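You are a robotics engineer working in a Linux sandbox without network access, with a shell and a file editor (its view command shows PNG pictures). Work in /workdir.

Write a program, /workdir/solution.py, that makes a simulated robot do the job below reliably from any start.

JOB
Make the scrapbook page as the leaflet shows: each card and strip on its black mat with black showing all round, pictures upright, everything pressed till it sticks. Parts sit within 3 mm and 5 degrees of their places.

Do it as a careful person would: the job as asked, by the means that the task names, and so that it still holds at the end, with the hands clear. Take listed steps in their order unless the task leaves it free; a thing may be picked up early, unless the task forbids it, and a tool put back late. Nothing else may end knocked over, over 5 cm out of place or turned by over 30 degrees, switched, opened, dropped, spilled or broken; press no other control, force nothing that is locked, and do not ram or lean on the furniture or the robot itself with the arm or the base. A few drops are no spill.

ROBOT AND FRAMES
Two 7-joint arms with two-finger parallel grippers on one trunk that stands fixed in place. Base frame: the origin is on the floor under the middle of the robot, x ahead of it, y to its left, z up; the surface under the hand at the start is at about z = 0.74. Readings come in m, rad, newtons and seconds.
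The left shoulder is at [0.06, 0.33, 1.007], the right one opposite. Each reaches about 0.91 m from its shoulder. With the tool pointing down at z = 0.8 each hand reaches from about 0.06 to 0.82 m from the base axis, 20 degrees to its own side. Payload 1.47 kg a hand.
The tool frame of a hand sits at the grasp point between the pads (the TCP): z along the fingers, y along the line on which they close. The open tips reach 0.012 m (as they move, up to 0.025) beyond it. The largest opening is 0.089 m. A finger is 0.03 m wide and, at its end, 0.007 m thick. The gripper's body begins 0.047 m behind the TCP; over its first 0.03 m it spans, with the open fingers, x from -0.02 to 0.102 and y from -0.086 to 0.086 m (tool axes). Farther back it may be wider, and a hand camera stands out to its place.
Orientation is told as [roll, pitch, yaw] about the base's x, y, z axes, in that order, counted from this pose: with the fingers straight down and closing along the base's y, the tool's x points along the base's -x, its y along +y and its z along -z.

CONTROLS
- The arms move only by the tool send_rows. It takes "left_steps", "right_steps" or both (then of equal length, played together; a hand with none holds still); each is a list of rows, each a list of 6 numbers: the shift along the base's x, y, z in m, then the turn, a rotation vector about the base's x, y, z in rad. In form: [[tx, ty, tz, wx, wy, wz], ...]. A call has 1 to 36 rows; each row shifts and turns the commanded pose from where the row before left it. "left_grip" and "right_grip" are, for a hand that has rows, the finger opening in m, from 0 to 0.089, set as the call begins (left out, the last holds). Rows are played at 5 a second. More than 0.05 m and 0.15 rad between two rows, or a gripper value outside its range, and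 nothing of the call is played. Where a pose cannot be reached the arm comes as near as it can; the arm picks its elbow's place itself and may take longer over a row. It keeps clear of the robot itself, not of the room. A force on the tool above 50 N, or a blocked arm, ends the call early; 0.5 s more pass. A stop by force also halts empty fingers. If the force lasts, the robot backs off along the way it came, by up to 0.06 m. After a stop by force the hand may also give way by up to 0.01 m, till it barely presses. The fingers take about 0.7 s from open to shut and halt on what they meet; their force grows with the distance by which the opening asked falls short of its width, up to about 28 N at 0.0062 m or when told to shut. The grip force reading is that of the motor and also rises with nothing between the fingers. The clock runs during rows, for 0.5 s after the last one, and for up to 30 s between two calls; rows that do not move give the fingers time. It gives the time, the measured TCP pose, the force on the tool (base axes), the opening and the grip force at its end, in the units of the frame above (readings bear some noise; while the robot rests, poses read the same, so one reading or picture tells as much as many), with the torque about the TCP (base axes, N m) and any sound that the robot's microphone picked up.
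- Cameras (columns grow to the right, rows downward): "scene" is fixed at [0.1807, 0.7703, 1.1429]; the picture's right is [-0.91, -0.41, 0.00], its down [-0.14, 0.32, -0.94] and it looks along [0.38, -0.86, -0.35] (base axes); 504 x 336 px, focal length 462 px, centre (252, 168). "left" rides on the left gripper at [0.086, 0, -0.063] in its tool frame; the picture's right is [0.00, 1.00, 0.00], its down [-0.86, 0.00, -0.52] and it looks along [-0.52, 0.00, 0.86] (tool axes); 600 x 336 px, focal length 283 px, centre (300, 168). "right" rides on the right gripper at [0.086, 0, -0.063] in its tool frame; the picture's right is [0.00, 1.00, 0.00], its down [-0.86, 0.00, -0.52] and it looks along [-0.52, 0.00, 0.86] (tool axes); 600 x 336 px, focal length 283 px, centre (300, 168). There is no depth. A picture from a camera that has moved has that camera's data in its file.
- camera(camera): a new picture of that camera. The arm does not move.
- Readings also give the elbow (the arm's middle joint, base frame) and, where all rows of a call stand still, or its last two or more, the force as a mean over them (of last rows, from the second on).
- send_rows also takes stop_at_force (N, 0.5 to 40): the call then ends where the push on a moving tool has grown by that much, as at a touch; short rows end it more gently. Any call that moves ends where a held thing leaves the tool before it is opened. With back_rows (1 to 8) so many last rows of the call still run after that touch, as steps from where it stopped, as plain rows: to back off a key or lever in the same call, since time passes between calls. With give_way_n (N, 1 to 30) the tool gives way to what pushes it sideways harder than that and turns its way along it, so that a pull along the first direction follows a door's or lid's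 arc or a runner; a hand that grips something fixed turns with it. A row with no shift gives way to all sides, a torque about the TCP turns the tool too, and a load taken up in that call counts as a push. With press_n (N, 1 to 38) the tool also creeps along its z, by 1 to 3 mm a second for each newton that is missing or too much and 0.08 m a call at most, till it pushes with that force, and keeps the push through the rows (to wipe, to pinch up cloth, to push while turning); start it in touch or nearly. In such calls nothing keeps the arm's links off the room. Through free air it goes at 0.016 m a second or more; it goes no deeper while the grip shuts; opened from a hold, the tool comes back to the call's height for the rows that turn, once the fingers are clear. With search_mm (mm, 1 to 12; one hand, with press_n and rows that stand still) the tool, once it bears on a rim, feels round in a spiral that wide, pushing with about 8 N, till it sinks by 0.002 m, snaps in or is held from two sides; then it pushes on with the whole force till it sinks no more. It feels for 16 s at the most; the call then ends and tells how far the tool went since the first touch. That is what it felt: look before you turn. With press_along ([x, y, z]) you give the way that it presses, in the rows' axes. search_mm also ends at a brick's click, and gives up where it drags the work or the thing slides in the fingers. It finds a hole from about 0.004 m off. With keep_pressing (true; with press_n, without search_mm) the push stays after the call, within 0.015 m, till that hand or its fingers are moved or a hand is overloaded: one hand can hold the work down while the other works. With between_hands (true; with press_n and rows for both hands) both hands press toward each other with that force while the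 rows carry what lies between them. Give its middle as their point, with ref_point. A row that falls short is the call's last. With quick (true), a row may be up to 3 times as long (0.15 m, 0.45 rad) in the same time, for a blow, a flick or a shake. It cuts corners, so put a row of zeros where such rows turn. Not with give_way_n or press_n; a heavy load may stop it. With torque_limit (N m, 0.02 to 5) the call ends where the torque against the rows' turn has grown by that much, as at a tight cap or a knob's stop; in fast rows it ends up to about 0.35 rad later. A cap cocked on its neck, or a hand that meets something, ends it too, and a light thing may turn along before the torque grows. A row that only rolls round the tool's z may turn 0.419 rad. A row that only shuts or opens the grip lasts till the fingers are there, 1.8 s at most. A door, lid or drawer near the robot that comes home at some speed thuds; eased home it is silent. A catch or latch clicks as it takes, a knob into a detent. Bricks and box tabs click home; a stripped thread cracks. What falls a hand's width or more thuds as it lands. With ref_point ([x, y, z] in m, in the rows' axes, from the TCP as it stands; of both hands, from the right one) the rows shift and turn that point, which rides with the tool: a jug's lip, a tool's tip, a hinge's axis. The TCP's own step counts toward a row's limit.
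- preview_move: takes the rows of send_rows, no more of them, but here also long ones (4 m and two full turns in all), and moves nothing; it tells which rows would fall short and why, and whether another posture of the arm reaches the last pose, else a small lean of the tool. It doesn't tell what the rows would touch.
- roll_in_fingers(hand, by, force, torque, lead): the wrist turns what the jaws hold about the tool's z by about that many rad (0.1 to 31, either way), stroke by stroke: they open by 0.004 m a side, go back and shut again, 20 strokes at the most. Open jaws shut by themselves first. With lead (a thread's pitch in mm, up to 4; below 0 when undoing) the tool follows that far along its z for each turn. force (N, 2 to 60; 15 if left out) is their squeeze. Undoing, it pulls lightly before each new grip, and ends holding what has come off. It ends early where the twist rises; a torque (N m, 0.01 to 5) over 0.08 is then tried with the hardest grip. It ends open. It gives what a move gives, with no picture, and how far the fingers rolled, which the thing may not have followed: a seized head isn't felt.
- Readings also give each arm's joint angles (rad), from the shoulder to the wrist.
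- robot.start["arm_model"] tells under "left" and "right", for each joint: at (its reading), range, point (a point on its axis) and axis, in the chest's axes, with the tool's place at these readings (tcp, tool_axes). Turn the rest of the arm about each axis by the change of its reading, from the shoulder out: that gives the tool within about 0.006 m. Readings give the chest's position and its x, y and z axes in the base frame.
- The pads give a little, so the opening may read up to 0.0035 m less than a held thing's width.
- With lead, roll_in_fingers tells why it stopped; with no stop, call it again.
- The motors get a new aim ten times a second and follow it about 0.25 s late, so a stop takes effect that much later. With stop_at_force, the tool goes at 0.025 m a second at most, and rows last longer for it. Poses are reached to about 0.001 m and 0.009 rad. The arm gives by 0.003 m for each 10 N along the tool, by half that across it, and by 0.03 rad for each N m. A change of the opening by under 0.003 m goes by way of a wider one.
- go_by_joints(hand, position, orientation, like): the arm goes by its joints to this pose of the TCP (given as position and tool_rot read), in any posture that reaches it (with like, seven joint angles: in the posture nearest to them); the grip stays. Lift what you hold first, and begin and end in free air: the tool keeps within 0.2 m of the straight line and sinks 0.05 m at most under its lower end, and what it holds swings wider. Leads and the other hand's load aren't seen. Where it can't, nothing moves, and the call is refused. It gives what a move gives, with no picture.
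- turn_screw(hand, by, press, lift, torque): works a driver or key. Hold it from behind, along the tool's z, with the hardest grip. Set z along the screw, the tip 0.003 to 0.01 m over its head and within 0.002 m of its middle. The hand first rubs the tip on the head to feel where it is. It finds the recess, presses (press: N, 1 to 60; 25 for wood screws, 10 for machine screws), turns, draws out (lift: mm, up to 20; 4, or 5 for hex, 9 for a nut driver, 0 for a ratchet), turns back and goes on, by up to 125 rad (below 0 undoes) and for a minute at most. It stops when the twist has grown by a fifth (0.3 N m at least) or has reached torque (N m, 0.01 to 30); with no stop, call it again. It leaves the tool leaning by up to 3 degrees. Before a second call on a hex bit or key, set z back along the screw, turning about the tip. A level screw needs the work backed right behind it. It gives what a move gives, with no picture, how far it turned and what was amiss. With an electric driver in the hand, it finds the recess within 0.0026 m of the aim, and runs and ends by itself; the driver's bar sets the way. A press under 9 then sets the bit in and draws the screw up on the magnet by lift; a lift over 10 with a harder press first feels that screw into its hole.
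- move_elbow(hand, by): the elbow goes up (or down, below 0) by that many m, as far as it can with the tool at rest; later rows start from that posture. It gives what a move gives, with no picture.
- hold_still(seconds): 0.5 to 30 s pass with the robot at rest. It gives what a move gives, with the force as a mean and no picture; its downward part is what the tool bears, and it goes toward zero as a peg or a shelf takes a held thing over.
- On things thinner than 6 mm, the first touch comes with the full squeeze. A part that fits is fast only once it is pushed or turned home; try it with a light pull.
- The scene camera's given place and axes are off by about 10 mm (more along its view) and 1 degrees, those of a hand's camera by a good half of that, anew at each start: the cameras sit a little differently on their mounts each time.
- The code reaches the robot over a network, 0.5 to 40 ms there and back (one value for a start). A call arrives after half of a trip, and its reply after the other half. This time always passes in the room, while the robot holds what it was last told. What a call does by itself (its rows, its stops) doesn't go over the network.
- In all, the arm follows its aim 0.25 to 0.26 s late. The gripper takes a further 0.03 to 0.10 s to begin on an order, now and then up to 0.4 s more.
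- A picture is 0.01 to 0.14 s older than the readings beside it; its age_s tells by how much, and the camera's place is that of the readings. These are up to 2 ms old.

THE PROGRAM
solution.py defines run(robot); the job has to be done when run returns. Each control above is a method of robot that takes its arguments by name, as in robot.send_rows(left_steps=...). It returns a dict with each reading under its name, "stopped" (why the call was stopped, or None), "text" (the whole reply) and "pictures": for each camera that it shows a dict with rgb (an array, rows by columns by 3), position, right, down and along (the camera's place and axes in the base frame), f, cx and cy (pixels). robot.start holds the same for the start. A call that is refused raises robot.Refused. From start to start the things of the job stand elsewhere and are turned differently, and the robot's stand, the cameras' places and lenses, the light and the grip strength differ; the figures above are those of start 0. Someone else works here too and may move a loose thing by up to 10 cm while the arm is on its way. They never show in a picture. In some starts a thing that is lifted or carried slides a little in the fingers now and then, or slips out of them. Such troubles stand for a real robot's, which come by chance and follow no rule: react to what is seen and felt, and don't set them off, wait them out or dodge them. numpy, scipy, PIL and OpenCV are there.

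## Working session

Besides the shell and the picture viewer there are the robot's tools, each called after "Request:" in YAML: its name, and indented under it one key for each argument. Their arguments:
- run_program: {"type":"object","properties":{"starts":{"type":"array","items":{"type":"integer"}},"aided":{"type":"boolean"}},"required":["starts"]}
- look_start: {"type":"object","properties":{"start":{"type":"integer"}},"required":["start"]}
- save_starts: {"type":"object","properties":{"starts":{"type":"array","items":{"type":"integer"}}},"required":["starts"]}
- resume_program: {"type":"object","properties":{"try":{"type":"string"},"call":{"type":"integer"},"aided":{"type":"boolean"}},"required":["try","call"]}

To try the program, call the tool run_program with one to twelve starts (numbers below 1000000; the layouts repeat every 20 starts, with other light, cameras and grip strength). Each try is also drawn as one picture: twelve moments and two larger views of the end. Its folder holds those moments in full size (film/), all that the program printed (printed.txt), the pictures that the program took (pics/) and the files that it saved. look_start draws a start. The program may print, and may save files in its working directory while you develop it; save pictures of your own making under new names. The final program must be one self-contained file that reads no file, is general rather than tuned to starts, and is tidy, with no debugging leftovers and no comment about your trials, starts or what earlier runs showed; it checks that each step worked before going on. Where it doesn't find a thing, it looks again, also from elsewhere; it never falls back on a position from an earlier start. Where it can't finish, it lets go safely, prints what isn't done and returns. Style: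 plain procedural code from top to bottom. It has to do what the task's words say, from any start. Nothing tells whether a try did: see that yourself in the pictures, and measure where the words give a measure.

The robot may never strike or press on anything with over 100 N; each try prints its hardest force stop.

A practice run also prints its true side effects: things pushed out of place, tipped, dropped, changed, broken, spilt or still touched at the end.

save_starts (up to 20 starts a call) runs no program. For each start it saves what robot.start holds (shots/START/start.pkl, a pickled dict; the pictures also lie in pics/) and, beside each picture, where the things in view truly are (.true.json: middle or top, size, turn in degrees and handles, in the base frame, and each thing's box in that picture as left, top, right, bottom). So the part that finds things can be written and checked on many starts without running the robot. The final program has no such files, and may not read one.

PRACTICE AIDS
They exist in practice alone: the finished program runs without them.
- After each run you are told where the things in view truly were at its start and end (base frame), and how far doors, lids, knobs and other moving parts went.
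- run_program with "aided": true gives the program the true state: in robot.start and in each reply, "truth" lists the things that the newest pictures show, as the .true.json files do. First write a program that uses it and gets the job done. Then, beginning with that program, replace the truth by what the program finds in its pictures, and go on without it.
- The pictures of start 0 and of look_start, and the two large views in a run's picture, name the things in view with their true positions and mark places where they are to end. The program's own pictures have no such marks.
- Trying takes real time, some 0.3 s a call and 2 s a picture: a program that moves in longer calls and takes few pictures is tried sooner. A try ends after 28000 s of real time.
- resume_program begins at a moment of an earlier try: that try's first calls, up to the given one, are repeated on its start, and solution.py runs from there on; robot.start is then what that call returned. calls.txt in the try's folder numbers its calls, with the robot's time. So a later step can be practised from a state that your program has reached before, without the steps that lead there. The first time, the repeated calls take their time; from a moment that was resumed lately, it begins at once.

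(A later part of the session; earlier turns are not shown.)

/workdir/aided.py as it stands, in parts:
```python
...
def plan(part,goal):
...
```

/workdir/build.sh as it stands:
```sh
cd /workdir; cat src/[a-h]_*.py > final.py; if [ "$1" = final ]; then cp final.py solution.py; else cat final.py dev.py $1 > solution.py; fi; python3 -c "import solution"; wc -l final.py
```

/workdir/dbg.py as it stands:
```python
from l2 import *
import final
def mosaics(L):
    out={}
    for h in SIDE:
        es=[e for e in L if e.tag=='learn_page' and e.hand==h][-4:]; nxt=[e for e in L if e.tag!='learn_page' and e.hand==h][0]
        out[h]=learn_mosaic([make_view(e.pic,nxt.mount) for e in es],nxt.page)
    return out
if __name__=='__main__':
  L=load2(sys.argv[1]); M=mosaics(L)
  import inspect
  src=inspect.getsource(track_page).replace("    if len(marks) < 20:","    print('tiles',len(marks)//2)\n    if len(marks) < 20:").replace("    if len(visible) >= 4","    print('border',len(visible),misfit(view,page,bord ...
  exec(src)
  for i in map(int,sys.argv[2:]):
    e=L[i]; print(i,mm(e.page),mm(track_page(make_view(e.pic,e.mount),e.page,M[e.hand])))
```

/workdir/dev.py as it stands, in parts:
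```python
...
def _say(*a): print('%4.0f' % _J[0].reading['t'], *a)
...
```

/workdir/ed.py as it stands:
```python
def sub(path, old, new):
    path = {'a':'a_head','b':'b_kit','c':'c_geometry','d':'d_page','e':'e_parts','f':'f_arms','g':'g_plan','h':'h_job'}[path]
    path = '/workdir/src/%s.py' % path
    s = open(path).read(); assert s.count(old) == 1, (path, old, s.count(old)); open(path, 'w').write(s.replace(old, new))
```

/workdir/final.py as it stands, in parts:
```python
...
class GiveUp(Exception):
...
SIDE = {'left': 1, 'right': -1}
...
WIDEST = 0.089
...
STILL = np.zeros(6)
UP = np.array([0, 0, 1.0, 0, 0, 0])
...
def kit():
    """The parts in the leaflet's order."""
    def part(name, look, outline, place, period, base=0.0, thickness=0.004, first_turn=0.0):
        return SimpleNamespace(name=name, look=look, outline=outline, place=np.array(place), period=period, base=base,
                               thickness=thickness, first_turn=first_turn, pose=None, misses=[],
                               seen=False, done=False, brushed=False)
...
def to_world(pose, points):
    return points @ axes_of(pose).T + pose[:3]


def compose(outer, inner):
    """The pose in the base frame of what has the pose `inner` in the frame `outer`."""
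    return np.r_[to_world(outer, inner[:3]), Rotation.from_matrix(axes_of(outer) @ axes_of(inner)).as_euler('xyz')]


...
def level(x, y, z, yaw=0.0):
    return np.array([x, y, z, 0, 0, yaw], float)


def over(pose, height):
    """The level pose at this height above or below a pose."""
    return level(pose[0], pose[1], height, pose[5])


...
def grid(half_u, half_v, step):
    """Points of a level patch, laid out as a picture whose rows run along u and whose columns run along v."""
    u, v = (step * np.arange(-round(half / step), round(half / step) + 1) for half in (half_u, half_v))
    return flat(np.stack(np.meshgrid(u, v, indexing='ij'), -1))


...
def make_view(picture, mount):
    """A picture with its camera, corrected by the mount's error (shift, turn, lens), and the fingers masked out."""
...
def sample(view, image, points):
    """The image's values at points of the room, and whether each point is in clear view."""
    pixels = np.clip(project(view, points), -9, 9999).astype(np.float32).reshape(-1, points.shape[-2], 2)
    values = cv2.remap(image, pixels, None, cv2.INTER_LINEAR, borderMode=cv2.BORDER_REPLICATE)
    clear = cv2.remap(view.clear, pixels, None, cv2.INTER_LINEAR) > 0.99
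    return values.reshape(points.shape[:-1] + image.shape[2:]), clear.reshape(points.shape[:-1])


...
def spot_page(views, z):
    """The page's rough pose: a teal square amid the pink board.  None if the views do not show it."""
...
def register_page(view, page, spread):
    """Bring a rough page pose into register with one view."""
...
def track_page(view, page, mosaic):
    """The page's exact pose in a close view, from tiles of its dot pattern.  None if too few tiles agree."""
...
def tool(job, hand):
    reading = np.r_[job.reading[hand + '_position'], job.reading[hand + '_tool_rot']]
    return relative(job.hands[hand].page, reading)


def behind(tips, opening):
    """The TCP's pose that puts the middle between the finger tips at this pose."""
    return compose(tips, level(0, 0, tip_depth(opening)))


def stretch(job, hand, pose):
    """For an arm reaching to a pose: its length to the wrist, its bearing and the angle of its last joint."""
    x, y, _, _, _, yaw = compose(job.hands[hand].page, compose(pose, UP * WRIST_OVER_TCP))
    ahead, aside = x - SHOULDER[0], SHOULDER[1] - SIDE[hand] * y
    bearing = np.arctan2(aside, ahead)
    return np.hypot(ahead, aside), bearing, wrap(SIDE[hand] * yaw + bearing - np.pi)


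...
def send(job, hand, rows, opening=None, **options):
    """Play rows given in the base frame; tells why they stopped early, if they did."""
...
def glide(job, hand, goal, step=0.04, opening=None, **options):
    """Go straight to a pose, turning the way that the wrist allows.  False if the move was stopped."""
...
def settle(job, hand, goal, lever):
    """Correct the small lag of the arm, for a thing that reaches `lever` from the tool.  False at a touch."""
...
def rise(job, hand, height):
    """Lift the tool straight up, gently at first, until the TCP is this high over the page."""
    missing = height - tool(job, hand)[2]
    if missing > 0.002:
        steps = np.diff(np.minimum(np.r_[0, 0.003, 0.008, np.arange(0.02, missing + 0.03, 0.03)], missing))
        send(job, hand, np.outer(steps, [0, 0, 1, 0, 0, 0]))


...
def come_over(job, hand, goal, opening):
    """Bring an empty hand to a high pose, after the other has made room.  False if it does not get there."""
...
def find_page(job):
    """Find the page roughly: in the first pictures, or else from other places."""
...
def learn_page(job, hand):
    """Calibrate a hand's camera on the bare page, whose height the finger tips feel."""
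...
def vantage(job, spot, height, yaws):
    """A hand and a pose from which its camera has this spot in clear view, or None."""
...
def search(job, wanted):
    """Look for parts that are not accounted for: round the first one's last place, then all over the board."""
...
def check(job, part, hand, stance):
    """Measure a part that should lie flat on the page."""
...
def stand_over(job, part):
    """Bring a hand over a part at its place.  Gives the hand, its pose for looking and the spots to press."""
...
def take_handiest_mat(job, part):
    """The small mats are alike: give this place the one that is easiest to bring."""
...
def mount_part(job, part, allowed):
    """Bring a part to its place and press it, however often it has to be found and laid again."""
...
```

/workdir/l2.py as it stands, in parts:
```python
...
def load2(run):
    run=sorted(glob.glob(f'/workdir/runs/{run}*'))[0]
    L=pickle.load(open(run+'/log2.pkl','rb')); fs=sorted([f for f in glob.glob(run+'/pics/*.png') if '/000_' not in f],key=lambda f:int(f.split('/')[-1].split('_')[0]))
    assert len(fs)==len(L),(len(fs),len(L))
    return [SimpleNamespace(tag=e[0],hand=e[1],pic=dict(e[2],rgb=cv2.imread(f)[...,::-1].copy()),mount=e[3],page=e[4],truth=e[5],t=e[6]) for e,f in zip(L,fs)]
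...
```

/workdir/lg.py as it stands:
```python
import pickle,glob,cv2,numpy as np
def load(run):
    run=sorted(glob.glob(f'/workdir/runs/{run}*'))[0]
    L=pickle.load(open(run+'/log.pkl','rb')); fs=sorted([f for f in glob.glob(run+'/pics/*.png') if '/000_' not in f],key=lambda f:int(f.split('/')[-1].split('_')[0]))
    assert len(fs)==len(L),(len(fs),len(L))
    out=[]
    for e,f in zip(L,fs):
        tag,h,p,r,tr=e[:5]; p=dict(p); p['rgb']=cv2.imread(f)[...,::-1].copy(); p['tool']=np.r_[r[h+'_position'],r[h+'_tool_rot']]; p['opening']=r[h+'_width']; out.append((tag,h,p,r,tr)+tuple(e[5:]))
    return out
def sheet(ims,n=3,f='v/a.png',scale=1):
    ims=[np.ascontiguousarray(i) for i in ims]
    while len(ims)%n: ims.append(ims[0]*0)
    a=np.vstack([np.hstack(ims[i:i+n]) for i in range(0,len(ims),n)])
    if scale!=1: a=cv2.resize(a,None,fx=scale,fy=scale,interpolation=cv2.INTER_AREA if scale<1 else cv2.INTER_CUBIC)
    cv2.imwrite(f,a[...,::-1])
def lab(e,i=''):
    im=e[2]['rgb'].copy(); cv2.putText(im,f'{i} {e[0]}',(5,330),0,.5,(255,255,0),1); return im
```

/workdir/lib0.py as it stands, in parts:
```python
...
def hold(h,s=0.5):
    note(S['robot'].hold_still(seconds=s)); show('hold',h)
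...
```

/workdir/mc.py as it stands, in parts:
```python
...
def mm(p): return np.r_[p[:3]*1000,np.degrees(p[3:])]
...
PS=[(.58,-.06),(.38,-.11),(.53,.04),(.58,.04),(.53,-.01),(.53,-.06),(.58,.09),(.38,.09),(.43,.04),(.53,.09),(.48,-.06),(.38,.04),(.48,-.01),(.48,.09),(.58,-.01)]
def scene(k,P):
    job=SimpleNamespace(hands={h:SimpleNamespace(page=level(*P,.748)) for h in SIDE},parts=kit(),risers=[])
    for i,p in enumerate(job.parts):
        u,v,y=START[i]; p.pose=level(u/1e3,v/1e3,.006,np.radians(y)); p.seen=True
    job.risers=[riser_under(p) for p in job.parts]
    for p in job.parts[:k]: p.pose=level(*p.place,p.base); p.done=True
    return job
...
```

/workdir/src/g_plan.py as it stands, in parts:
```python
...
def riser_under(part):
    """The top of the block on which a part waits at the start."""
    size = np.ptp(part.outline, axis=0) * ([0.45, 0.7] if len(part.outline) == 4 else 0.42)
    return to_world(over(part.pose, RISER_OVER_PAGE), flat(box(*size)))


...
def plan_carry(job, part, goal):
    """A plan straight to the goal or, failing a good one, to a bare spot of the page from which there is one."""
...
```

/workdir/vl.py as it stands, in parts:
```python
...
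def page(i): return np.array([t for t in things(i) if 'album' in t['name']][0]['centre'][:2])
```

View /workdir/runs/043_start25/film.png

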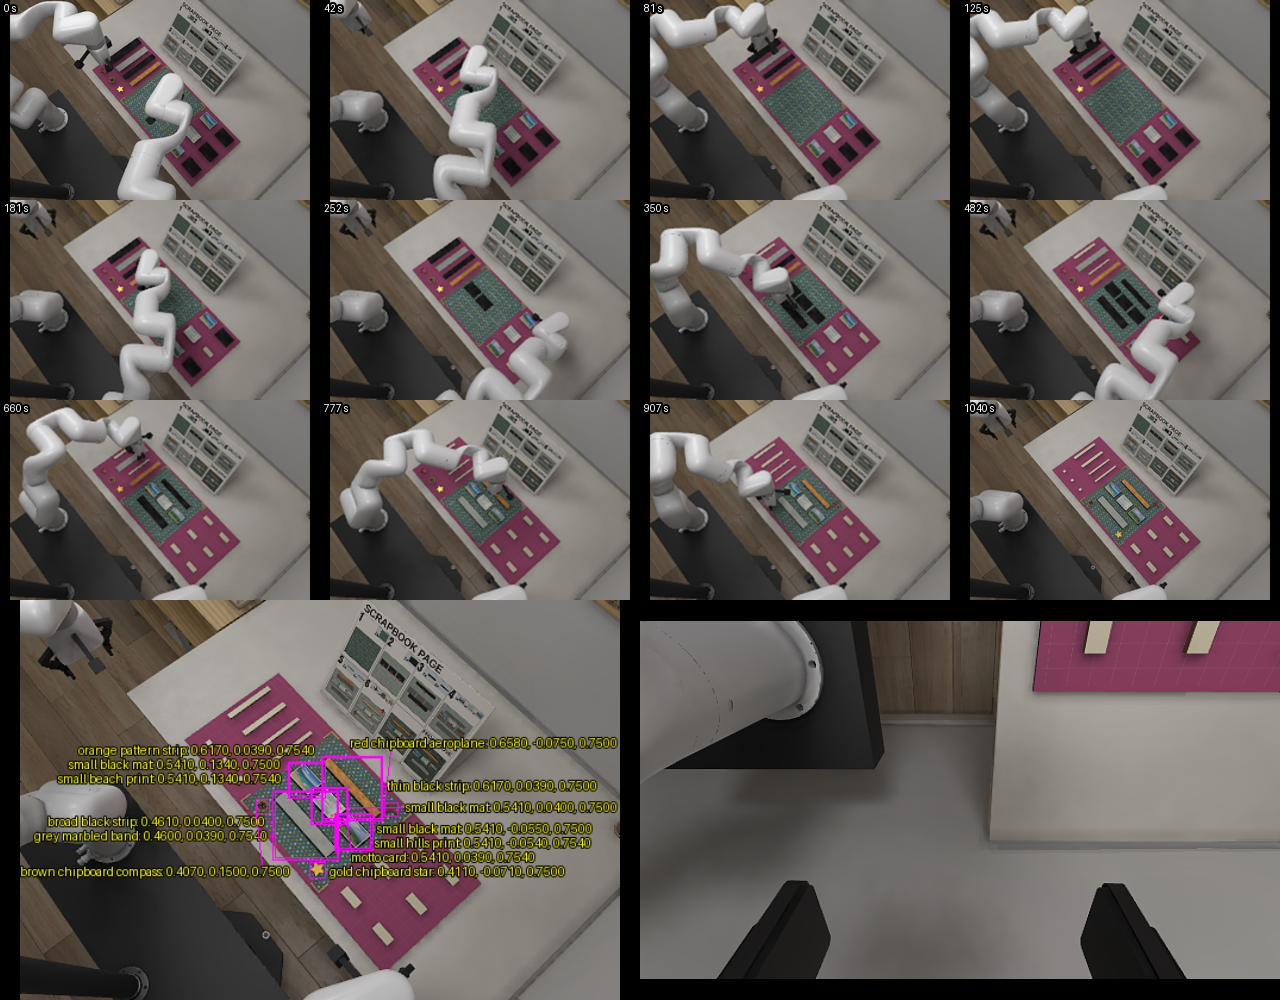

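```bash
cd /workdir && cat > ov.py <<'EOF'
from l2 import *
acc=0;n=0
G=grid(.16,.16,.00025)
for run in ('043_start25','043_start20','043_start37','043_start38'):
    L=load2(run)
    for h in SIDE:
        es=[e for e in L if e.tag=='learn_page' and e.hand==h][-4:]; nxt=[e for e in L if e.tag!='learn_page' and e.hand==h][0]
        for e in es:
            v=make_view(e.pic,nxt.mount); pg=register_page(v,nxt.page,np.array([.001]*3+[.003]*3))
            im,c=sample(v,v.rgb.astype('f4'),to_world(pg,G)); w=c/np.linalg.norm(to_world(pg,G)-v.origin,axis=-1)**6
            acc=acc+im*w[...,None]; n=n+w[...,None]
im=acc/n; im=im+2*(im-cv2.GaussianBlur(im,(0,0),4)); im=np.clip(im*1.5,0,255).astype('u1')[::-1,::-1].copy()
tiles=[];tiles2=[]
for p in kit()[-3:]:
    c=np.int32((.16-p.place)/.00025); t=cv2.resize(im[c[0]-110:c[0]+110,c[1]-110:c[1]+110],None,fx=2,fy=2,interpolation=cv2.INTER_CUBIC); tiles2.append(t.copy())
    pts=(((.16-p.place-p.outline)/.00025-c+110)*2+.5)[:,::-1]
    cv2.polylines(t,[np.int32(pts*16)],True,(255,0,0),1,cv2.LINE_AA,4); tiles.append(t)
cv2.imwrite('v/a.png',np.vstack([np.hstack(tiles2),np.hstack(tiles)])[...,::-1]); cv2.imwrite('v/b.png',cv2.resize(im,None,fx=.6,fy=.6)[...,::-1])
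EOF
python3 ov.py
```

```text
/workdir/ov.py:12: RuntimeWarning: invalid value encountered in divide
  im=acc/n; im=im+2*(im-cv2.GaussianBlur(im,(0,0),4)); im=np.clip(im*1.5,0,255).astype('u1')[::-1,::-1].copy()
/workdir/ov.py:12: RuntimeWarning: invalid value encountered in cast
  im=acc/n; im=im+2*(im-cv2.GaussianBlur(im,(0,0),4)); im=np.clip(im*1.5,0,255).astype('u1')[::-1,::-1].copy()
```

View /workdir/v/a.png

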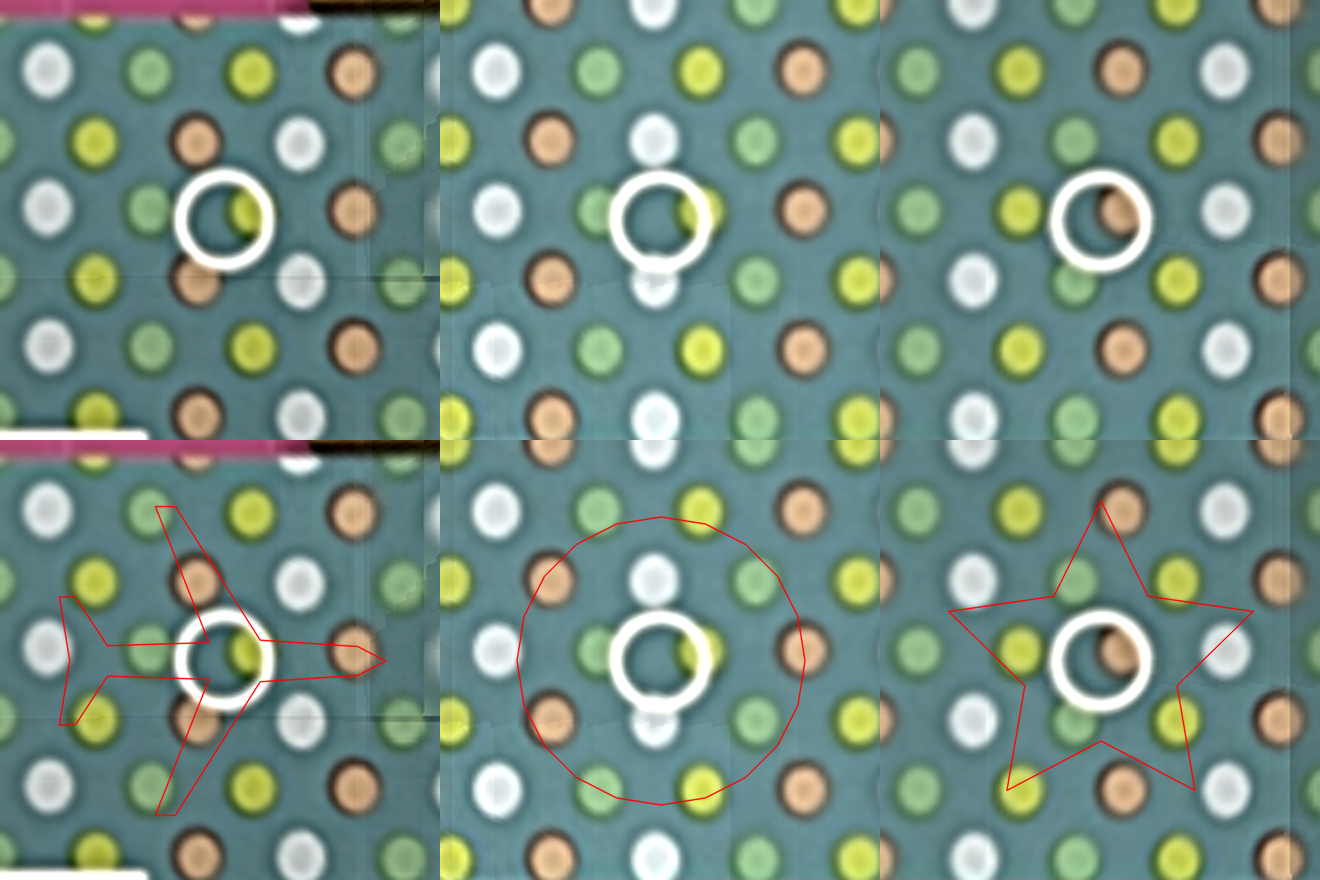

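```bash
cd /workdir && awk '$1>=883 && $1<=1200' runs/043_start34/out.txt | cut -c1-150 | grep -v "  check "; echo; awk '$1>=232 && $1<=290' runs/043_start23/out.txt | cut -c1-150;  grep -h TRAVEL runs/043_start2[05]/out.txt
```

```text
 883   #64 check orange strip [86.6 -0.7  3.9  0.1  0.   0.1] | [87.  0.  4.  0.]
 883 == done orange strip [ 0.6 -0.7  0.   0.   0.   0.1]
 883  plan aeroplane right 11 CORNER cost 15.7 tips [-108.9  345.1   12.2    0.    28.6 -180. ] 
 891    TRAVEL SHORT [-108.9  345.1  120.     0.     0.  -180. ] [ -84.5  299.   119.3    0.1    0.3 -167.1]
 892  PICK FAILED 0.0889 0.0 None
 893  plan aeroplane right 11 CORNER cost 19.7 tips [-108.9  345.1   12.2    0.    28.6 -180. ] 
 894    TRAVEL SHORT [-108.9  345.1  120.     0.     0.  -180. ] [ -86.3  301.5  120.1   -0.4    0.1 -167.9]
 895  PICK FAILED 0.0889 0.1 None
 896  plan aeroplane left 4 cost 6.0 tips [-120.   352.3    5.     0.     0.    90. ] RELAY [-132.   40.    0.    0.    0.    0.]
 908   #66 inspect aeroplane [-120.8  345.1    5.9    0.    -0.     0.2] | [-121.   345.     6.5    0. ]
 911    settle True  [-0.2 -0.5 -0.1  0.4]
 916  picked 0.0394 27.0 [ -5.7  -0.  -24.2   0.   -0.  -89.9]
 918    STOP stopped in row 8 (left hand): the held thing left the tool;  [-132.1   53.    46.     0.     0.    89.9]
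 918  LOST [-132.2   47.3   -0. ] tip z 21.5 [0.0, -0.2, 0.0]
 925  refind True [582.2 -60.5 747.9   0.    0.    0. ]
 939   #68 search aeroplane [-127.7   77.8    2.3   -0.    -0.    -5.3] | [-127.    80.    -0.5   -5. ]
 939  plan aeroplane right 22 cost 8.1 tips [-127.7   77.7    2.3    0.     0.    -5.3] 
 954   #70 inspect aeroplane [-127.9   79.8    0.2   -0.     0.1   -5.1] | [-127.    80.    -0.5   -5. ]
 957    settle True  [ 0.1  0.5  0.3 -0.2]
 963  picked 0.0421 27.8 [ -0.2   0.1 -23.8  -0.2   0.2  -0.1]
 968   #71 carry aeroplane [ 127.9 -114.6    4.4   -1.1    0.1   -0.3] | [ 129.  -114.     4.5    0. ]
 972    settle True  [ 0.2  0.1 -0.1  0.1]
 977    settle True  [-0.5 -2.3 -1.1 -0.1]
 977  laid [ 126.5 -116.8   -0.1] tip z 0.6 [-0.4, -0.3, -0.8]
 982   #72 check aeroplane [ 127.  -115.8   -0.1   -0.     0.     0.5] | [ 127.  -115.    -0.5    0. ]
 998    touch True -0.4
1001    pressing [-3.3, 0.2, 16.6]
1006   #73 check aeroplane None | [  78.  -115.    65.5  -10. ] tilt 20
1010   #74 check aeroplane None | [  79.  -117.   101.5  -12. ] tilt 23
1019    touch True -0.4
1022    pressing [-0.6, -0.2, 15.1]
1028   #75 check aeroplane [ 121.8 -117.3   -0.3   -0.    -0.   -18.5] | [ 121.  -118.    -0.5  -19. ]
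1028  plan aeroplane right 22 cost 8.6 tips [ 121.8 -117.4    0.     0.     0.   -18.5] 
1042   #77 inspect aeroplane [ 121.7 -116.9    0.2   -0.     0.1  -18.5] | [ 121.  -118.    -0.5  -19. ]
1046    settle True  [-0.4  0.4  0.2 -0.1]
1052  picked 0.042 22.6 [  0.1   0.1 -23.6  -0.   -0.    0.2]
1056   #78 carry aeroplane [ 126.7 -116.2    5.4   -1.     0.1   -0.2] | [ 126.  -116.     5.5    0. ]
1060    settle True  [ 0.2  0.1 -0.4 -0.3]
1063    settle True  [0.3 0.  0.2 0.2]
1063  laid [ 127.5 -114.7    0.2] tip z 1.8 [-0.3, 0.3, 0.0]
1068   #79 check aeroplane [ 127.6 -114.8   -0.1   -0.     0.     0.8] | [ 127.  -115.    -0.5    1. ]
1083    touch True -0.5
1086    pressing [-3.2, -0.4, 16.6]
1090   #80 check aeroplane [ 127.9 -115.    -0.4   -0.     0.     0.7] | [ 127.  -115.    -0.5    1. ]
1090 == done aeroplane [ 0.9 -0.4  0.   0.   0.   0.7]
1090  plan compass left 16 cost 5.1 tips [-120.8  275.7    4.5    0.     0.   150. ] 
1107   #82 inspect compass [-121.2  275.1    5.8    0.     0.    -0. ] | [-121.  275.    6.    0.]
1114    settle True  [ 0.   0.1  0.3 -0. ]
1118  picked 0.0357 25.3 [  -0.1    0.   -24.4    0.2    0.  -150. ]
1122   #83 carry compass [-123.7  109.7    4.8    1.8    0.    -0.4] | [-123.  110.    5.    0.]
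1124    settle True  [ 0.2 -0.  -0.1 -0.3]
1129    settle True  [ 0.4  0.3 -0.  -0.3]
1129  laid [-124.4  110.    -0.3] tip z 2.2 [-0.1, 0.5, -0.2]
1134   #84 check compass [-124.6  109.7    0.     0.     0.    -1. ] | [-124.  110.    0.   -1.]
1145    touch True -0.1
1148    pressing [-1.2, 0.9, 16.8]
1153   #85 check compass [-124.7  109.7    0.     0.     0.    -1. ] | [-124.  110.    0.   -1.]
1153 == done compass [-0.7 -0.3  0.   0.   0.  -1. ]
1153  plan star right 22 cost 6.6 tips [-120.5  203.4    3.7    0.     0.  -162.3] 
1167   #87 inspect star [-121.9  203.7    4.5    0.     0.     0.1] | [-120.9  205.     6.5    0. ]
1174    settle True  [ 0.5  0.6 -0.3  0.1]
1178  picked 0.0362 22.1 [ -0.3  -1.9 -24.    0.1   0.2 162.2]
1183   #88 carry star [-125.9 -111.3    7.1   -0.8   -0.7    0.2] | [-121.9 -110.    12.5    0. ] tilt 1
1185    settle True  [-0.5 -0.2 -0.3  0.1]
1188    settle True  [-0.3  0.1 -0.5  0.1]
1188  laid [-123.7 -110.     0.1] tip z 1.1 [0.3, -0.3, 0.9]
1193   #89 check star [-119.1 -109.2   -0.1   -0.     0.    -0.2] | [-118.9 -109.    -0.5    0. ]
1193  plan star right 22 cost 4.5 tips [-118.5 -111.     0.     0.     0.  -162.2] 

 232   #20 check middle mat [10.4 -0.1 -0.6  0.  -0.   0.3] | [11.  1.  0.  0.]
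 232  check middle mat True off 0.7
 232 == done middle mat [ 0.4 -0.1  0.   0.   0.   0.3]
 232  plan right mat right 64 cost 12.1 tips [ 116.7 -333.7   -0.2    0.     0.   -90.1] 
 243   #22 inspect right mat [ 114.6 -332.5    5.4    0.1    0.1    0. ] | [ 115. -332.    6.    0.]
 247    settle True  [-0.  -0.3 -0.1 -0.1]
 252  picked 0.0578 25.1 [ -0.1   0.  -19.3   0.1  -0.2  89.8]
 258    PAGE NOT TRACKED #23
 274  refind False [579.3  40.2 747.9   0.    0.    0.1]
 278   #27 carry right mat [  8.3 -94.7   7.4   0.2  -0.1   0.2] | [  8. -94.   8.   0.]
 283    settle True  [-0.1 -0.1 -0.1  0.1]
 287    settle True  [-0.2  0.4  0.4  0.1]
 287  laid [ 10.5 -93.9   0.1] tip z 1.6 [0.5, 0.0, 0.2]
 892    TRAVEL SHORT [-110.8  345.4  120.     0.     0.   180. ] [ -84.7  298.   116.7   -0.1    0.  -167.3]
 896    TRAVEL SHORT [-110.8  345.4  120.     0.     0.   180. ] [ -86.3  299.2  116.6   -0.1    0.  -168.3]
 864    TRAVEL SHORT [ 126.7 -114.8  110.     0.     0.    89.6] [ 124.  -112.4   99.1    0.1    0.1  131.3]
```

```bash
cd /workdir && python3 dbg.py 043_start23 23 24 25 26 27; python3 l2.py 043_start23 23 24 25 26 27
```

```text
tiles 188
border 5 [0.4] inl 0.9946808510638298 [579.2  40.3 747.9  -0.    0.    0. ]
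23 [579.3  40.2 747.9   0.    0.    0.1] None
tiles 783
border 38 [ 0.3 -0.1  0.1  0.2  0.  -0.2  0.   0.1 -0.1 -0.   0.1  0.1 -0.   0.3  0.1 -0.2 -0.2 -0.  -0.2 -0.3 -0.1 -0.2 -0.3 -0.2  0.  -0.1 -0.2 -0. ] inl 1.0 [579.3  40.5 747.8   0.    0.    0. ]
24 [579.3  40.2 747.9   0.    0.    0.1] [579.3  40.5 747.8   0.    0.    0. ]
tiles 885
border 44 [-0.3  0.2 -0.1  0.   0.2  0.   0.   0.   0.1 -0.   0.1  0.1 -0.1  0.1  0.  -0.1  0.  -0.1 -0.1 -0.   0.  -0.2 -0.   0.1 -0.  -0.1  0.1 -0.1 -0.2  0.   0.5] inl 1.0 [579.4  40.3 747.6   0.    0.    0.1]
25 [579.3  40.2 747.9   0.    0.    0.1] [579.4  40.3 747.6   0.    0.    0.1]
tiles 1009
border 42 [ 0.1 -0.2  0.1  0.2 -0.2  0.   0.1  0.1 -0.  -0.3 -0.2 -0.5 -0.5 -0.  -0.8 -0.7 -0.1 -0.1 -0.3 -0.1  0.  -0.1 -0.2 -0.1 -0.1 -0.2 -0.1] inl 1.0 [579.4  40.4 747.7  -0.    0.    0.1]
26 [579.3  40.2 747.9   0.    0.    0.1] [579.4  40.4 747.7  -0.    0.    0.1]
tiles 173
border 6 [0.5 0.2 1.2 1.2 1.  1.1] inl 1.0 [579.4  40.2 748.2  -0.    0.    0.1]
27 [579.3  40.2 747.9   0.    0.    0.1] [579.4  40.2 748.2  -0.    0.    0.1]
```

View /workdir/v/a.png

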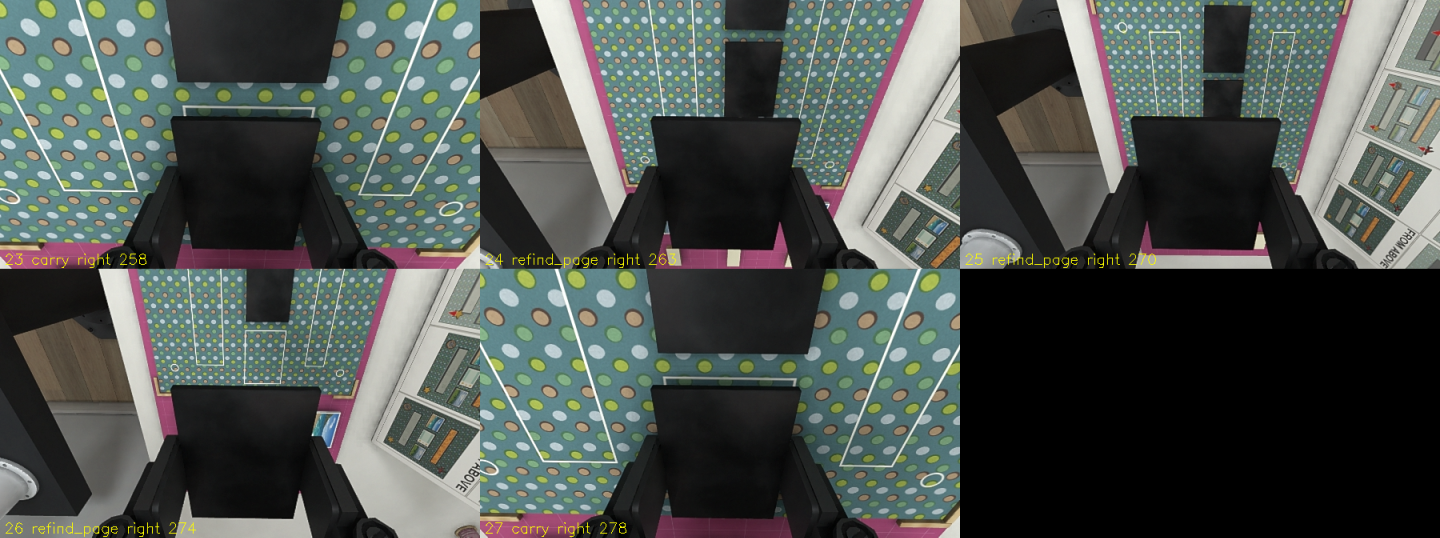

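```bash
cd /workdir && cat > t20.py <<'EOF'
from dbg import *
L=load2('043_start23'); M=mosaics(L)
for i in (24,25,26):
    e=L[i]; v=make_view(e.pic,e.mount); p=spot_page([v],e.page[2]); print(mm(p))
    if p is not None:
        q=register_page(v,p,np.array([0.02, 0.02, 0.001, 1e-5, 1e-5, 0.05])); print('  ',mm(q),mm(track_page(v,q,M[e.hand])))
EOF
python3 t20.py; cat mc.py | head -40
```

```text
[578.  -36.  747.9   0.    0.    0. ]
   [579.6 -41.1 747.7   0.   -0.    0.3] None
None
None
"""Monte Carlo: parts dropped along their way; how often is there a plan?"""
import sys,time
from final import *
from scipy.optimize import linprog
np.set_printoptions(precision=1,suppress=True,linewidth=170)
def mm(p): return np.r_[p[:3]*1000,np.degrees(p[3:])]
START={0:(115,-332,0),1:(5,-332,0),2:(-105,-332,0),3:(40,374,90),4:(40,245,90),5:(115,-218,0),6:(5,-218,0),7:(-105,-218,0),8:(40,306,90),9:(40,190,90),10:(-120,345,0),11:(-120,275,0),12:(-120,205,0)}
PS=[(.58,-.06),(.38,-.11),(.53,.04),(.58,.04),(.53,-.01),(.53,-.06),(.58,.09),(.38,.09),(.43,.04),(.53,.09),(.48,-.06),(.38,.04),(.48,-.01),(.48,.09),(.58,-.01)]
def scene(k,P):
    job=SimpleNamespace(hands={h:SimpleNamespace(page=level(*P,.748)) for h in SIDE},parts=kit(),risers=[])
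    for i,p in enumerate(job.parts):
        u,v,y=START[i]; p.pose=level(u/1e3,v/1e3,.006,np.radians(y)); p.seen=True
    job.risers=[riser_under(p) for p in job.parts]
    for p in job.parts[:k]: p.pose=level(*p.place,p.base); p.done=True
    return job
def rest(part,H,pose):
    pts=np.concatenate([pieces(part.outline*s,.002)[0] for s in np.linspace(.1,1,10)]); w=to_world(pose,pts); h=height_at(H,w)
    r=linprog([1,0,0],A_ub=-np.c_[np.ones(len(pts)),pts[:,:2]],b_ub=-h,bounds=[(None,None),(-.8,.8),(-.8,.8)]).x
    return np.r_[pose[:2],r[0],np.arctan(r[2]),-np.arctan(r[1]),pose[5]]
if __name__=='__main__':
  rng=np.random.default_rng(0)
  for k in map(int,sys.argv[2:]):
    out=[];t0=time.time()
    for n in range(int(sys.argv[1])):
        P=PS[rng.integers(len(PS))]; job=scene(k,P); part=job.parts[k]; f=rng.random(); goal=level(*part.place,part.base)
        pose=part.pose*(1-f)+goal*f+np.r_[rng.normal(size=2)*.008,0,0,0,rng.normal()*.15]
        part.pose=rest(part,height_map(job,part),pose); plan=plan_carry(job,part,goal)
        bite=plan and grip_at(part,part.pose,plan.hold,height_map(job,part)).bite*1e3
        out.append((bite or 0,plan and plan.hold.cornered,plan and plan.goal is not goal))
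        if not bite or bite<2.5: print('  ',part.name,P,mm(part.pose),plan and '%.1f %.1f %s %s'%(bite,plan.cost,plan.hold.cornered,plan.hold.leans))
    b=np.array([o[0] for o in out]); print(part.name,'none',(b==0).sum(),'<2.5',(b<2.5).sum(),'corner',sum(bool(o[1]) for o in out),'relay',sum(bool(o[2]) for o in out),'of',len(b),'%.1f s each'%((time.time()-t0)/len(b)))
```

```bash
cd /workdir && python3 - <<'EOF'
from ed import sub
sub('d', "if len(visible) >= 4 and", "if len(visible) >= 8 and")
sub('h', '''        page = spot_page([view], arm.page[2])
        if page is not None:
            page = track_page(view, register_page(view, page, np.array([0.02, 0.02, 0.001, 1e-5, 1e-5, 0.05])), arm.mosaic)
''', '''        page = track_page(view, arm.page, arm.mosaic)
        rough = spot_page([view], arm.page[2]) if page is None else None
        if rough is not None:
            page = track_page(view, register_page(view, rough, np.array([0.02, 0.02, 0.001, 1e-5, 1e-5, 0.05])), arm.mosaic)
''')
sub('a', "REACH = 0.725", "REACH = 0.712")
sub('g', "        poses = [behind(tips, hold.width) for tips in (grip.tips, release)]\n", "        poses = [behind(tips, hold.width) for tips in (grip.tips, release)] + [over(grip.tips, LOOK_HEIGHT)]\n")
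sub('h', "come_over(job, hand, over(plan.tips, 0.12), WIDEST)", "come_over(job, hand, over(plan.tips, LOOK_HEIGHT), WIDEST)")
sub('h', "vantage(job, part.pose, 0.12,", "vantage(job, part.pose, LOOK_HEIGHT,")
sub('a', "CARRY_CLEARANCE = 0.014\n", "CARRY_CLEARANCE = 0.014\nLOOK_HEIGHT = 0.12\n")
EOF
sh build.sh; cat > nom.py <<'EOF'
from mc import *
for P in PS:
    out=[]
    for k in range(13):
        job=scene(k,P); part=job.parts[k]; goal=level(*part.place,part.base); pl=plan_carry(job,part,goal)
        out.append('None' if pl is None else '%s%.0f%s%s'%(pl.hand[0],pl.cost,'C'*pl.hold.cornered,'R'*(pl.goal is not goal)))
    print(P,*out)
EOF
python3 nom.py
```

```text
1153 final.py
(0.58, -0.06) r12 r12 r11 l12 l15 r12 r12 r11 l12 r13 l6R l5 r7
(0.38, -0.11) r11 r10 r10 l11 r12 r10 r10 r9 l11 r12 r8 l4 r5
(0.53, 0.04) r12 r12 r11 l11 l12 r12 r12 r11 l11 l12 l15C l4 l6
(0.58, 0.04) r13 r12 r12 l12 l13 r13 r12 r11 l12 l13 l15C l5 l6
(0.53, -0.01) r12 r12 r11 l11 l13 r12 r11 r11 l11 l13 l15C l4 l6
(0.53, -0.06) r12 r11 r11 l11 l13 r12 r11 r11 l12 l13 r9 l5 r6
(0.58, 0.09) r20C r12 r12 l12 l13 r20C r12 r12 l12 l13 l15C l4 l6
(0.38, 0.09) r12 r11 r10 l10 l11 r12 r11 r10 l10 l11 l9 l3 l5
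(0.43, 0.04) r12 r11 r10 l10 l11 r12 r11 r10 l10 l11 l10 l3 l5
(0.53, 0.09) r13 r12 r11 l11 l12 r13 r12 r11 l11 l12 l11 l4 l5
(0.48, -0.06) r12 r11 r10 l11 l12 r11 r11 r10 l11 l12 r8 l4 r6
(0.38, 0.04) r12 r11 r10 l10 l11 r11 r11 r10 l10 l11 l10 l3 l5
(0.48, -0.01) r12 r11 r11 l11 l12 r12 r11 r10 l11 l12 l15C l4 l6
(0.48, 0.09) r12 r12 r11 l11 l12 r12 r12 r11 l11 l12 l10 l4 l5
(0.58, -0.01) r13 r12 r11 l12 l17 r12 r12 r11 l12 l15 l16C l5 l6
```

```bash
cd /workdir && cat > xb2.py <<'EOF'

def _setup(job):
    find_page(job); [learn_page(job, h) for h in SIDE]; search(job, job.parts); job.risers = [riser_under(p) for p in job.parts if p.seen]
def _mf(job, h): return np.array(job.reading.get(h + '_mean force', job.reading[h + '_ft_force']))
def _shear(job, h, part, sign, tag):
    w = np.ptp(part.outline[:, 0]) + .004; yaw = tool(job, h)[5]
    s = behind(level(*part.pose[:2], part.base + .0004, yaw), w); way = np.array([sign, 0, 0, 0, 0, 0.])
    glide(job, h, s + UP * .012, opening=w); settle(job, h, s + UP * .006, .01); glide(job, h, s, .001, stop_at_force=1.5); settle(job, h, s, .01)
    send(job, h, [STILL] * 6); f0 = _mf(job, h); out = []; peak = 0; p0 = part.pose.copy()
    for k in range(30):
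        send(job, h, [way * .0004] + [STILL] * 4); f = _mf(job, h) - f0; d = (tool(job, h) - s) * 1e3
        out.append('%.1f:%.1f' % (d[0] * sign, -f[0] * sign)); peak = max(peak, -f[0] * sign)
        if d[0] * sign > 6.5 or d[2] > 2.5: break
    glide(job, h, tool(job, h) - way * .002, .002); rise(job, h, .06); check(job, part, h, s)
    _say('RES', part.name, tag, 'peak %.1f moved %.1f dz %.1f fz %.1f |' % (peak, (part.pose - p0)[0] * sign * 1e3, d[2], f[2]), *out[3:])
def _pressF(job, h, part, F, T):
    spot = compose(over(part.pose, part.base), level(0, 0, part.thickness, tool(job, h)[5] - part.pose[5]))
    glide(job, h, behind(spot, 0) + UP * .02, opening=0); send(job, h, [STILL] * 3)
    if F:
        glide(job, h, behind(spot, 0) + UP * .003, .004); glide(job, h, behind(spot, 0) - UP * .003, .0004, stop_at_force=1)
        length, bearing, _ = stretch(job, h, tool(job, h)); slant = 0.7 - 0.58 * length
        way = [-np.sin(slant) * np.cos(bearing), np.sin(slant) * np.sin(bearing) * SIDE[h], -np.cos(slant)]
        if F > 1:
            send(job, h, [STILL] * T, press_n=F * np.cos(slant), press_along=way); send(job, h, [-0.0005 * UP] * 8, stop_at_force=1)
    rise(job, h, .05); check(job, part, h, spot)
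def make_page(job):
    _setup(job)
    for part in (job.parts[1], job.parts[11]):
        take_handiest_mat(job, part); mount_part(job, part, .0025); h = stand_over(job, part)[0]
        _shear(job, h, part, 1, 'normal')
        for F, T in ((0, 0), (1, 0), (3, 12), (6, 12), (15, 12), (30, 16), (15, 36), (6, 12), (30, 36), (15, 12), (3, 12)):
            _pressF(job, h, part, F, T); _shear(job, h, part, -1 if part.pose[0] > part.place[0] else 1, '%d N %d' % (F, T))
EOF
sh build.sh xb2.py
```

```text
1153 final.py
```

Request:
run_program:
  starts: [9]
  aided: true

```text
start 9: the program ran to its end; ended at 1641 s after 1082 calls; force stops 0; side effects: none; picture: runs/044_start9/film.png
truly, at the start (base frame, m): thin black strip middle [0.47, 0.285, 0.756], turned 0.0 degrees; orange pattern strip middle [0.47, 0.23, 0.756], turned 0.0 degrees; small black mat middle [0.545, -0.292, 0.756], turned -90.0 degrees; small beach print middle [0.545, -0.178, 0.756], turned -90.0 degrees; small black mat middle [0.435, -0.292, 0.756], turned -90.0 degrees; motto card middle [0.435, -0.178, 0.756], turned -90.0 degrees; small black mat middle [0.325, -0.292, 0.756], turned -90.0 degrees; small hills print middle [0.325, -0.178, 0.756], turned -90.0 degrees; broad black strip middle [0.47, 0.414, 0.756], turned 0.0 degrees; grey marbled band middle [0.47, 0.346, 0.756], turned 0.0 degrees; gold chipboard star middle [0.312, 0.245, 0.757], turned -90.0 degrees; brown chipboard compass middle [0.31, 0.315, 0.756], turned -90.0 degrees; red chipboard aeroplane middle [0.31, 0.385, 0.757], turned -90.0 degrees; polka-dot album page middle [0.43, 0.04, 0.747], turned -90.0 degrees; pink project board middle [0.43, 0.04, 0.747], turned -90.0 degrees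; scrapbook page leaflet middle [0.745, 0.088, 0.873], turned -88.0 degrees
truly, at the end (base frame, m): thin black strip middle [0.47, 0.285, 0.756], turned 0.0 degrees; orange pattern strip middle [0.47, 0.23, 0.756], turned 0.0 degrees; small black mat middle [0.545, -0.292, 0.756], turned -90.0 degrees; small beach print middle [0.545, -0.178, 0.756], turned -90.0 degrees; small black mat middle [0.437, 0.037, 0.75], turned -89.0 degrees; motto card middle [0.435, -0.178, 0.756], turned -90.0 degrees; small black mat middle [0.325, -0.292, 0.756], turned -90.0 degrees; broad black strip middle [0.47, 0.414, 0.756], turned 0.0 degrees; grey marbled band middle [0.47, 0.346, 0.756], turned 0.0 degrees; gold chipboard star middle [0.312, 0.245, 0.757], turned -90.0 degrees; brown chipboard compass middle [0.311, 0.148, 0.75], turned -90.0 degrees; red chipboard aeroplane middle [0.31, 0.385, 0.757], turned -90.0 degrees
Not done: left mat, right mat, broad black strip, thin black strip, beach print, motto card, hills print, grey band, orange strip, aeroplane, star
```

```bash
cd /workdir && grep RES runs/044*/out.txt | cut -c1-300; tail -4 runs/044*/out.txt | cut -c1-200
```

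```text
 220 RES middle mat normal peak 1.2 moved 3.4 dz -0.3 fz -0.1 | 1.3:0.2 2.2:0.3 2.2:0.1 3.0:1.2 3.1:1.2 3.1:1.2 4.3:0.9 4.2:-0.0 5.7:0.1 5.7:-0.0 5.7:0.0 6.6:-0.0
 270 RES middle mat 0 N 0 peak 0.1 moved 5.8 dz 0.1 fz 0.0 | 2.1:-0.1 2.1:0.1 2.7:-0.1 2.7:0.0 3.4:-0.1 3.5:0.0 4.1:-0.1 4.1:0.1 5.0:-0.2 5.0:-0.2 6.2:-0.2 6.2:-0.3 7.2:-0.2
 326 RES middle mat 1 N 0 peak 6.4 moved 7.0 dz 1.1 fz -0.1 | 1.7:0.3 1.7:0.2 1.7:0.1 2.3:0.9 2.1:1.7 2.1:2.2 2.3:3.0 2.3:2.8 2.3:3.7 2.4:3.2 2.6:4.6 2.6:4.9 3.0:4.7 3.3:6.4 3.3:6.4 9.0:0.0
 388 RES middle mat 3 N 12 peak 0.6 moved 5.3 dz 0.5 fz 0.0 | 1.3:0.1 1.3:0.2 1.3:0.0 2.3:0.1 2.3:0.2 3.2:0.2 3.2:0.2 4.3:0.5 4.3:0.1 5.3:-0.1 5.3:0.0 5.4:0.6 5.4:0.2 7.1:0.2
 451 RES middle mat 6 N 12 peak 2.1 moved 4.3 dz -0.4 fz 0.6 | 1.9:-0.2 1.9:-0.3 2.4:1.4 2.6:1.4 2.7:1.1 2.8:2.1 4.3:-0.5 4.8:0.6 4.8:0.6 4.8:0.6 5.6:1.4 5.6:1.3 6.8:0.2
 514 RES middle mat 15 N 12 peak 0.7 moved 4.6 dz -0.0 fz -0.2 | 1.9:0.7 2.0:0.7 2.0:0.3 2.0:0.5 2.0:0.4 3.5:-0.1 3.5:-0.1 4.3:-0.0 4.9:-0.1 4.9:-0.1 5.6:-0.0 5.6:-0.2 5.6:-0.2 6.8:0.0
 578 RES middle mat 30 N 16 peak 1.1 moved 3.6 dz -0.2 fz 0.1 | 1.6:0.2 1.6:-0.1 2.6:0.5 2.6:0.0 3.1:1.1 4.5:0.2 4.4:0.1 4.4:-0.1 4.4:0.0 4.4:-0.0 5.8:0.2 5.8:0.2 5.8:-0.2 5.8:-0.1 5.8:-0.2 6.6:-0.1
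 646 RES middle mat 15 N 36 peak 0.8 moved 5.0 dz -0.4 fz -0.3 | 0.4:-0.2 1.8:0.8 1.8:0.6 2.5:-0.2 2.4:-0.3 3.4:-0.1 4.5:-0.3 4.5:-0.1 4.5:-0.2 5.9:-0.2 5.9:-0.0 5.9:-0.2 5.9:-0.4 7.0:-0.0
 709 RES middle mat 6 N 12 peak 1.8 moved 3.0 dz 2.1 fz 3.5 | 2.1:-0.0 2.8:0.8 2.8:0.7 2.8:1.0 4.0:0.1 4.1:-0.2 5.1:-0.2 5.2:-0.2 5.7:-0.4 6.2:0.8 6.2:0.8 6.2:0.7 6.2:0.6 6.6:1.8
 780 RES middle mat 30 N 36 peak 1.0 moved 3.9 dz -0.2 fz -0.0 | 1.1:-0.0 1.2:0.0 2.1:0.2 2.1:0.0 2.4:0.7 3.4:1.0 3.4:0.5 3.5:0.8 4.6:-0.0 4.6:0.2 5.2:0.1 5.2:-0.1 5.2:0.3 5.2:0.1 6.3:-0.1 6.3:0.0 7.8:0.3
 847 RES middle mat 15 N 12 peak 1.6 moved 3.3 dz -0.3 fz -0.0 | 0.5:-0.3 1.2:-0.4 1.3:-0.0 1.9:0.0 2.4:0.8 2.4:1.1 3.4:0.5 4.1:0.8 4.0:0.7 4.0:0.9 4.1:1.6 5.5:-0.2 5.5:-0.0 5.5:-0.1 6.4:0.0 6.4:-0.1 6.4:-0.2 7.2:-0.1
 911 RES middle mat 3 N 12 peak 1.4 moved 3.1 dz -0.4 fz 0.3 | 1.7:0.3 1.8:0.6 2.4:1.0 2.8:1.2 2.8:0.8 2.9:0.7 3.9:1.4 3.9:1.1 4.8:-0.4 4.9:-0.1 5.7:0.2 5.6:0.2 7.0:0.3
1022 RES compass normal peak 3.4 moved 4.7 dz 0.1 fz -0.3 | 0.0:0.5 0.8:0.1 1.3:0.9 1.7:1.5 1.7:1.1 1.7:1.0 2.6:1.4 3.3:2.5 3.3:2.5 3.5:3.3 3.5:3.4 5.1:0.1 5.1:0.0 5.6:0.1 6.3:0.2 6.3:0.1 7.5:0.4
1073 RES compass 0 N 0 peak 0.2 moved 3.6 dz 0.3 fz -0.2 | 0.9:-0.0 0.9:0.2 1.8:0.0 2.3:-0.1 2.2:-0.3 3.1:0.1 3.1:-0.2 4.0:-0.0 4.0:0.1 4.5:0.0 4.5:0.1 5.3:-0.2 5.4:0.1 6.0:0.2 6.0:-0.1 6.8:0.1
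1127 RES compass 1 N 0 peak 0.5 moved 4.1 dz -0.0 fz -0.5 | 1.5:0.1 3.1:-0.0 3.1:0.2 3.1:0.4 3.6:0.3 3.6:0.0 4.3:0.0 4.3:0.5 5.2:0.1 5.2:0.1 5.2:0.3 5.9:0.4 5.9:0.3 6.8:0.5
1169 RES compass 3 N 12 peak 0.2 moved 0.0 dz 5.1 fz -0.2 |
1225 RES compass 6 N 12 peak 1.1 moved 4.1 dz 0.3 fz 0.0 | 1.2:0.9 1.3:0.4 2.5:0.7 2.5:0.1 2.5:-0.0 3.7:0.3 3.7:-0.1 4.9:-0.1 4.9:0.1 4.9:0.2 4.9:0.1 5.9:0.4 6.6:0.2
1280 RES compass 15 N 12 peak 0.6 moved 3.3 dz 0.1 fz 0.2 | 1.3:0.3 1.8:0.3 2.8:0.2 2.8:-0.1 4.1:0.6 4.1:0.5 4.1:0.5 4.3:0.0 5.0:0.1 5.0:-0.0 5.0:0.0 6.4:0.0 6.4:0.1 7.3:0.1
1337 RES compass 30 N 16 peak 3.4 moved 5.3 dz 1.0 fz 0.1 | 1.6:0.1 1.6:0.3 1.9:2.4 1.9:2.5 1.9:2.3 2.1:3.4 3.4:-0.1 4.9:0.1 4.9:-0.1 5.7:-0.0 5.6:0.1 5.6:-0.3 5.7:-0.1 6.6:-0.0
1404 RES compass 15 N 36 peak 0.5 moved 2.8 dz -0.7 fz -0.2 | 0.2:0.1 1.3:0.1 1.5:0.2 1.5:0.2 2.7:0.5 3.5:0.5 3.5:0.1 4.0:0.3 4.0:0.3 4.8:0.5 5.4:0.1 6.1:0.3 6.1:0.2 6.1:0.0 6.1:0.2 6.1:0.1 7.5:0.3
1464 RES compass 6 N 12 peak 0.5 moved 5.7 dz -0.6 fz 0.0 | 0.3:-0.0 1.1:0.5 1.8:0.2 1.8:0.4 2.8:0.1 3.9:-0.1 4.4:-0.0 4.4:0.1 5.2:0.3 5.2:0.1 5.2:-0.1 6.1:-0.1 6.1:0.1 6.1:0.3 6.6:0.0
1523 RES compass 30 N 36 peak 0.3 moved 3.4 dz 0.5 fz -0.3 | 2.2:-0.2 2.1:0.0 2.1:-0.1 3.6:0.3 3.6:0.0 4.5:-0.3 4.5:-0.0 4.5:0.3 5.3:-0.1 5.7:0.1 5.8:-0.2 6.5:0.1
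1576 RES compass 15 N 12 peak 2.7 moved 3.3 dz -0.5 fz 1.4 | 1.4:-0.0 1.4:0.1 1.4:0.2 2.2:-0.1 2.2:0.3 2.2:0.1 3.5:0.6 4.2:1.1 4.3:1.0 4.3:0.8 4.8:2.0 4.9:2.7 7.3:0.2
1636 RES compass 3 N 12 peak 0.3 moved 6.7 dz 0.2 fz 0.5 | 0.4:0.1 1.1:-0.1 1.4:0.1 1.4:-0.0 2.2:0.0 3.1:0.1 3.8:0.0 3.8:0.3 4.4:-0.1 4.4:0.3 4.4:0.2 5.0:-0.1 5.8:0.2 6.1:-0.1 6.1:0.2 7.3:0.0
1636   #68 check compass [-118.9  108.4    0.3    0.    -0.    -0.2] | [-119.  108.    0.    0.]
1636  check compass True off 5.5
1636 RES compass 3 N 12 peak 0.3 moved 6.7 dz 0.2 fz 0.5 | 0.4:0.1 1.1:-0.1 1.4:0.1 1.4:-0.0 2.2:0.0 3.1:0.1 3.8:0.0 3.8:0.3 4.4:-0.1 4.4:0.3 4.4:0.2 5.0:-0.1 5.8:0.2 6.1:-0.1 6.1:0.2 7.3:0.0
Not done: left mat, right mat, broad black strip, thin black strip, beach print, motto card, hills print, grey band, orange strip, aeroplane, star
```

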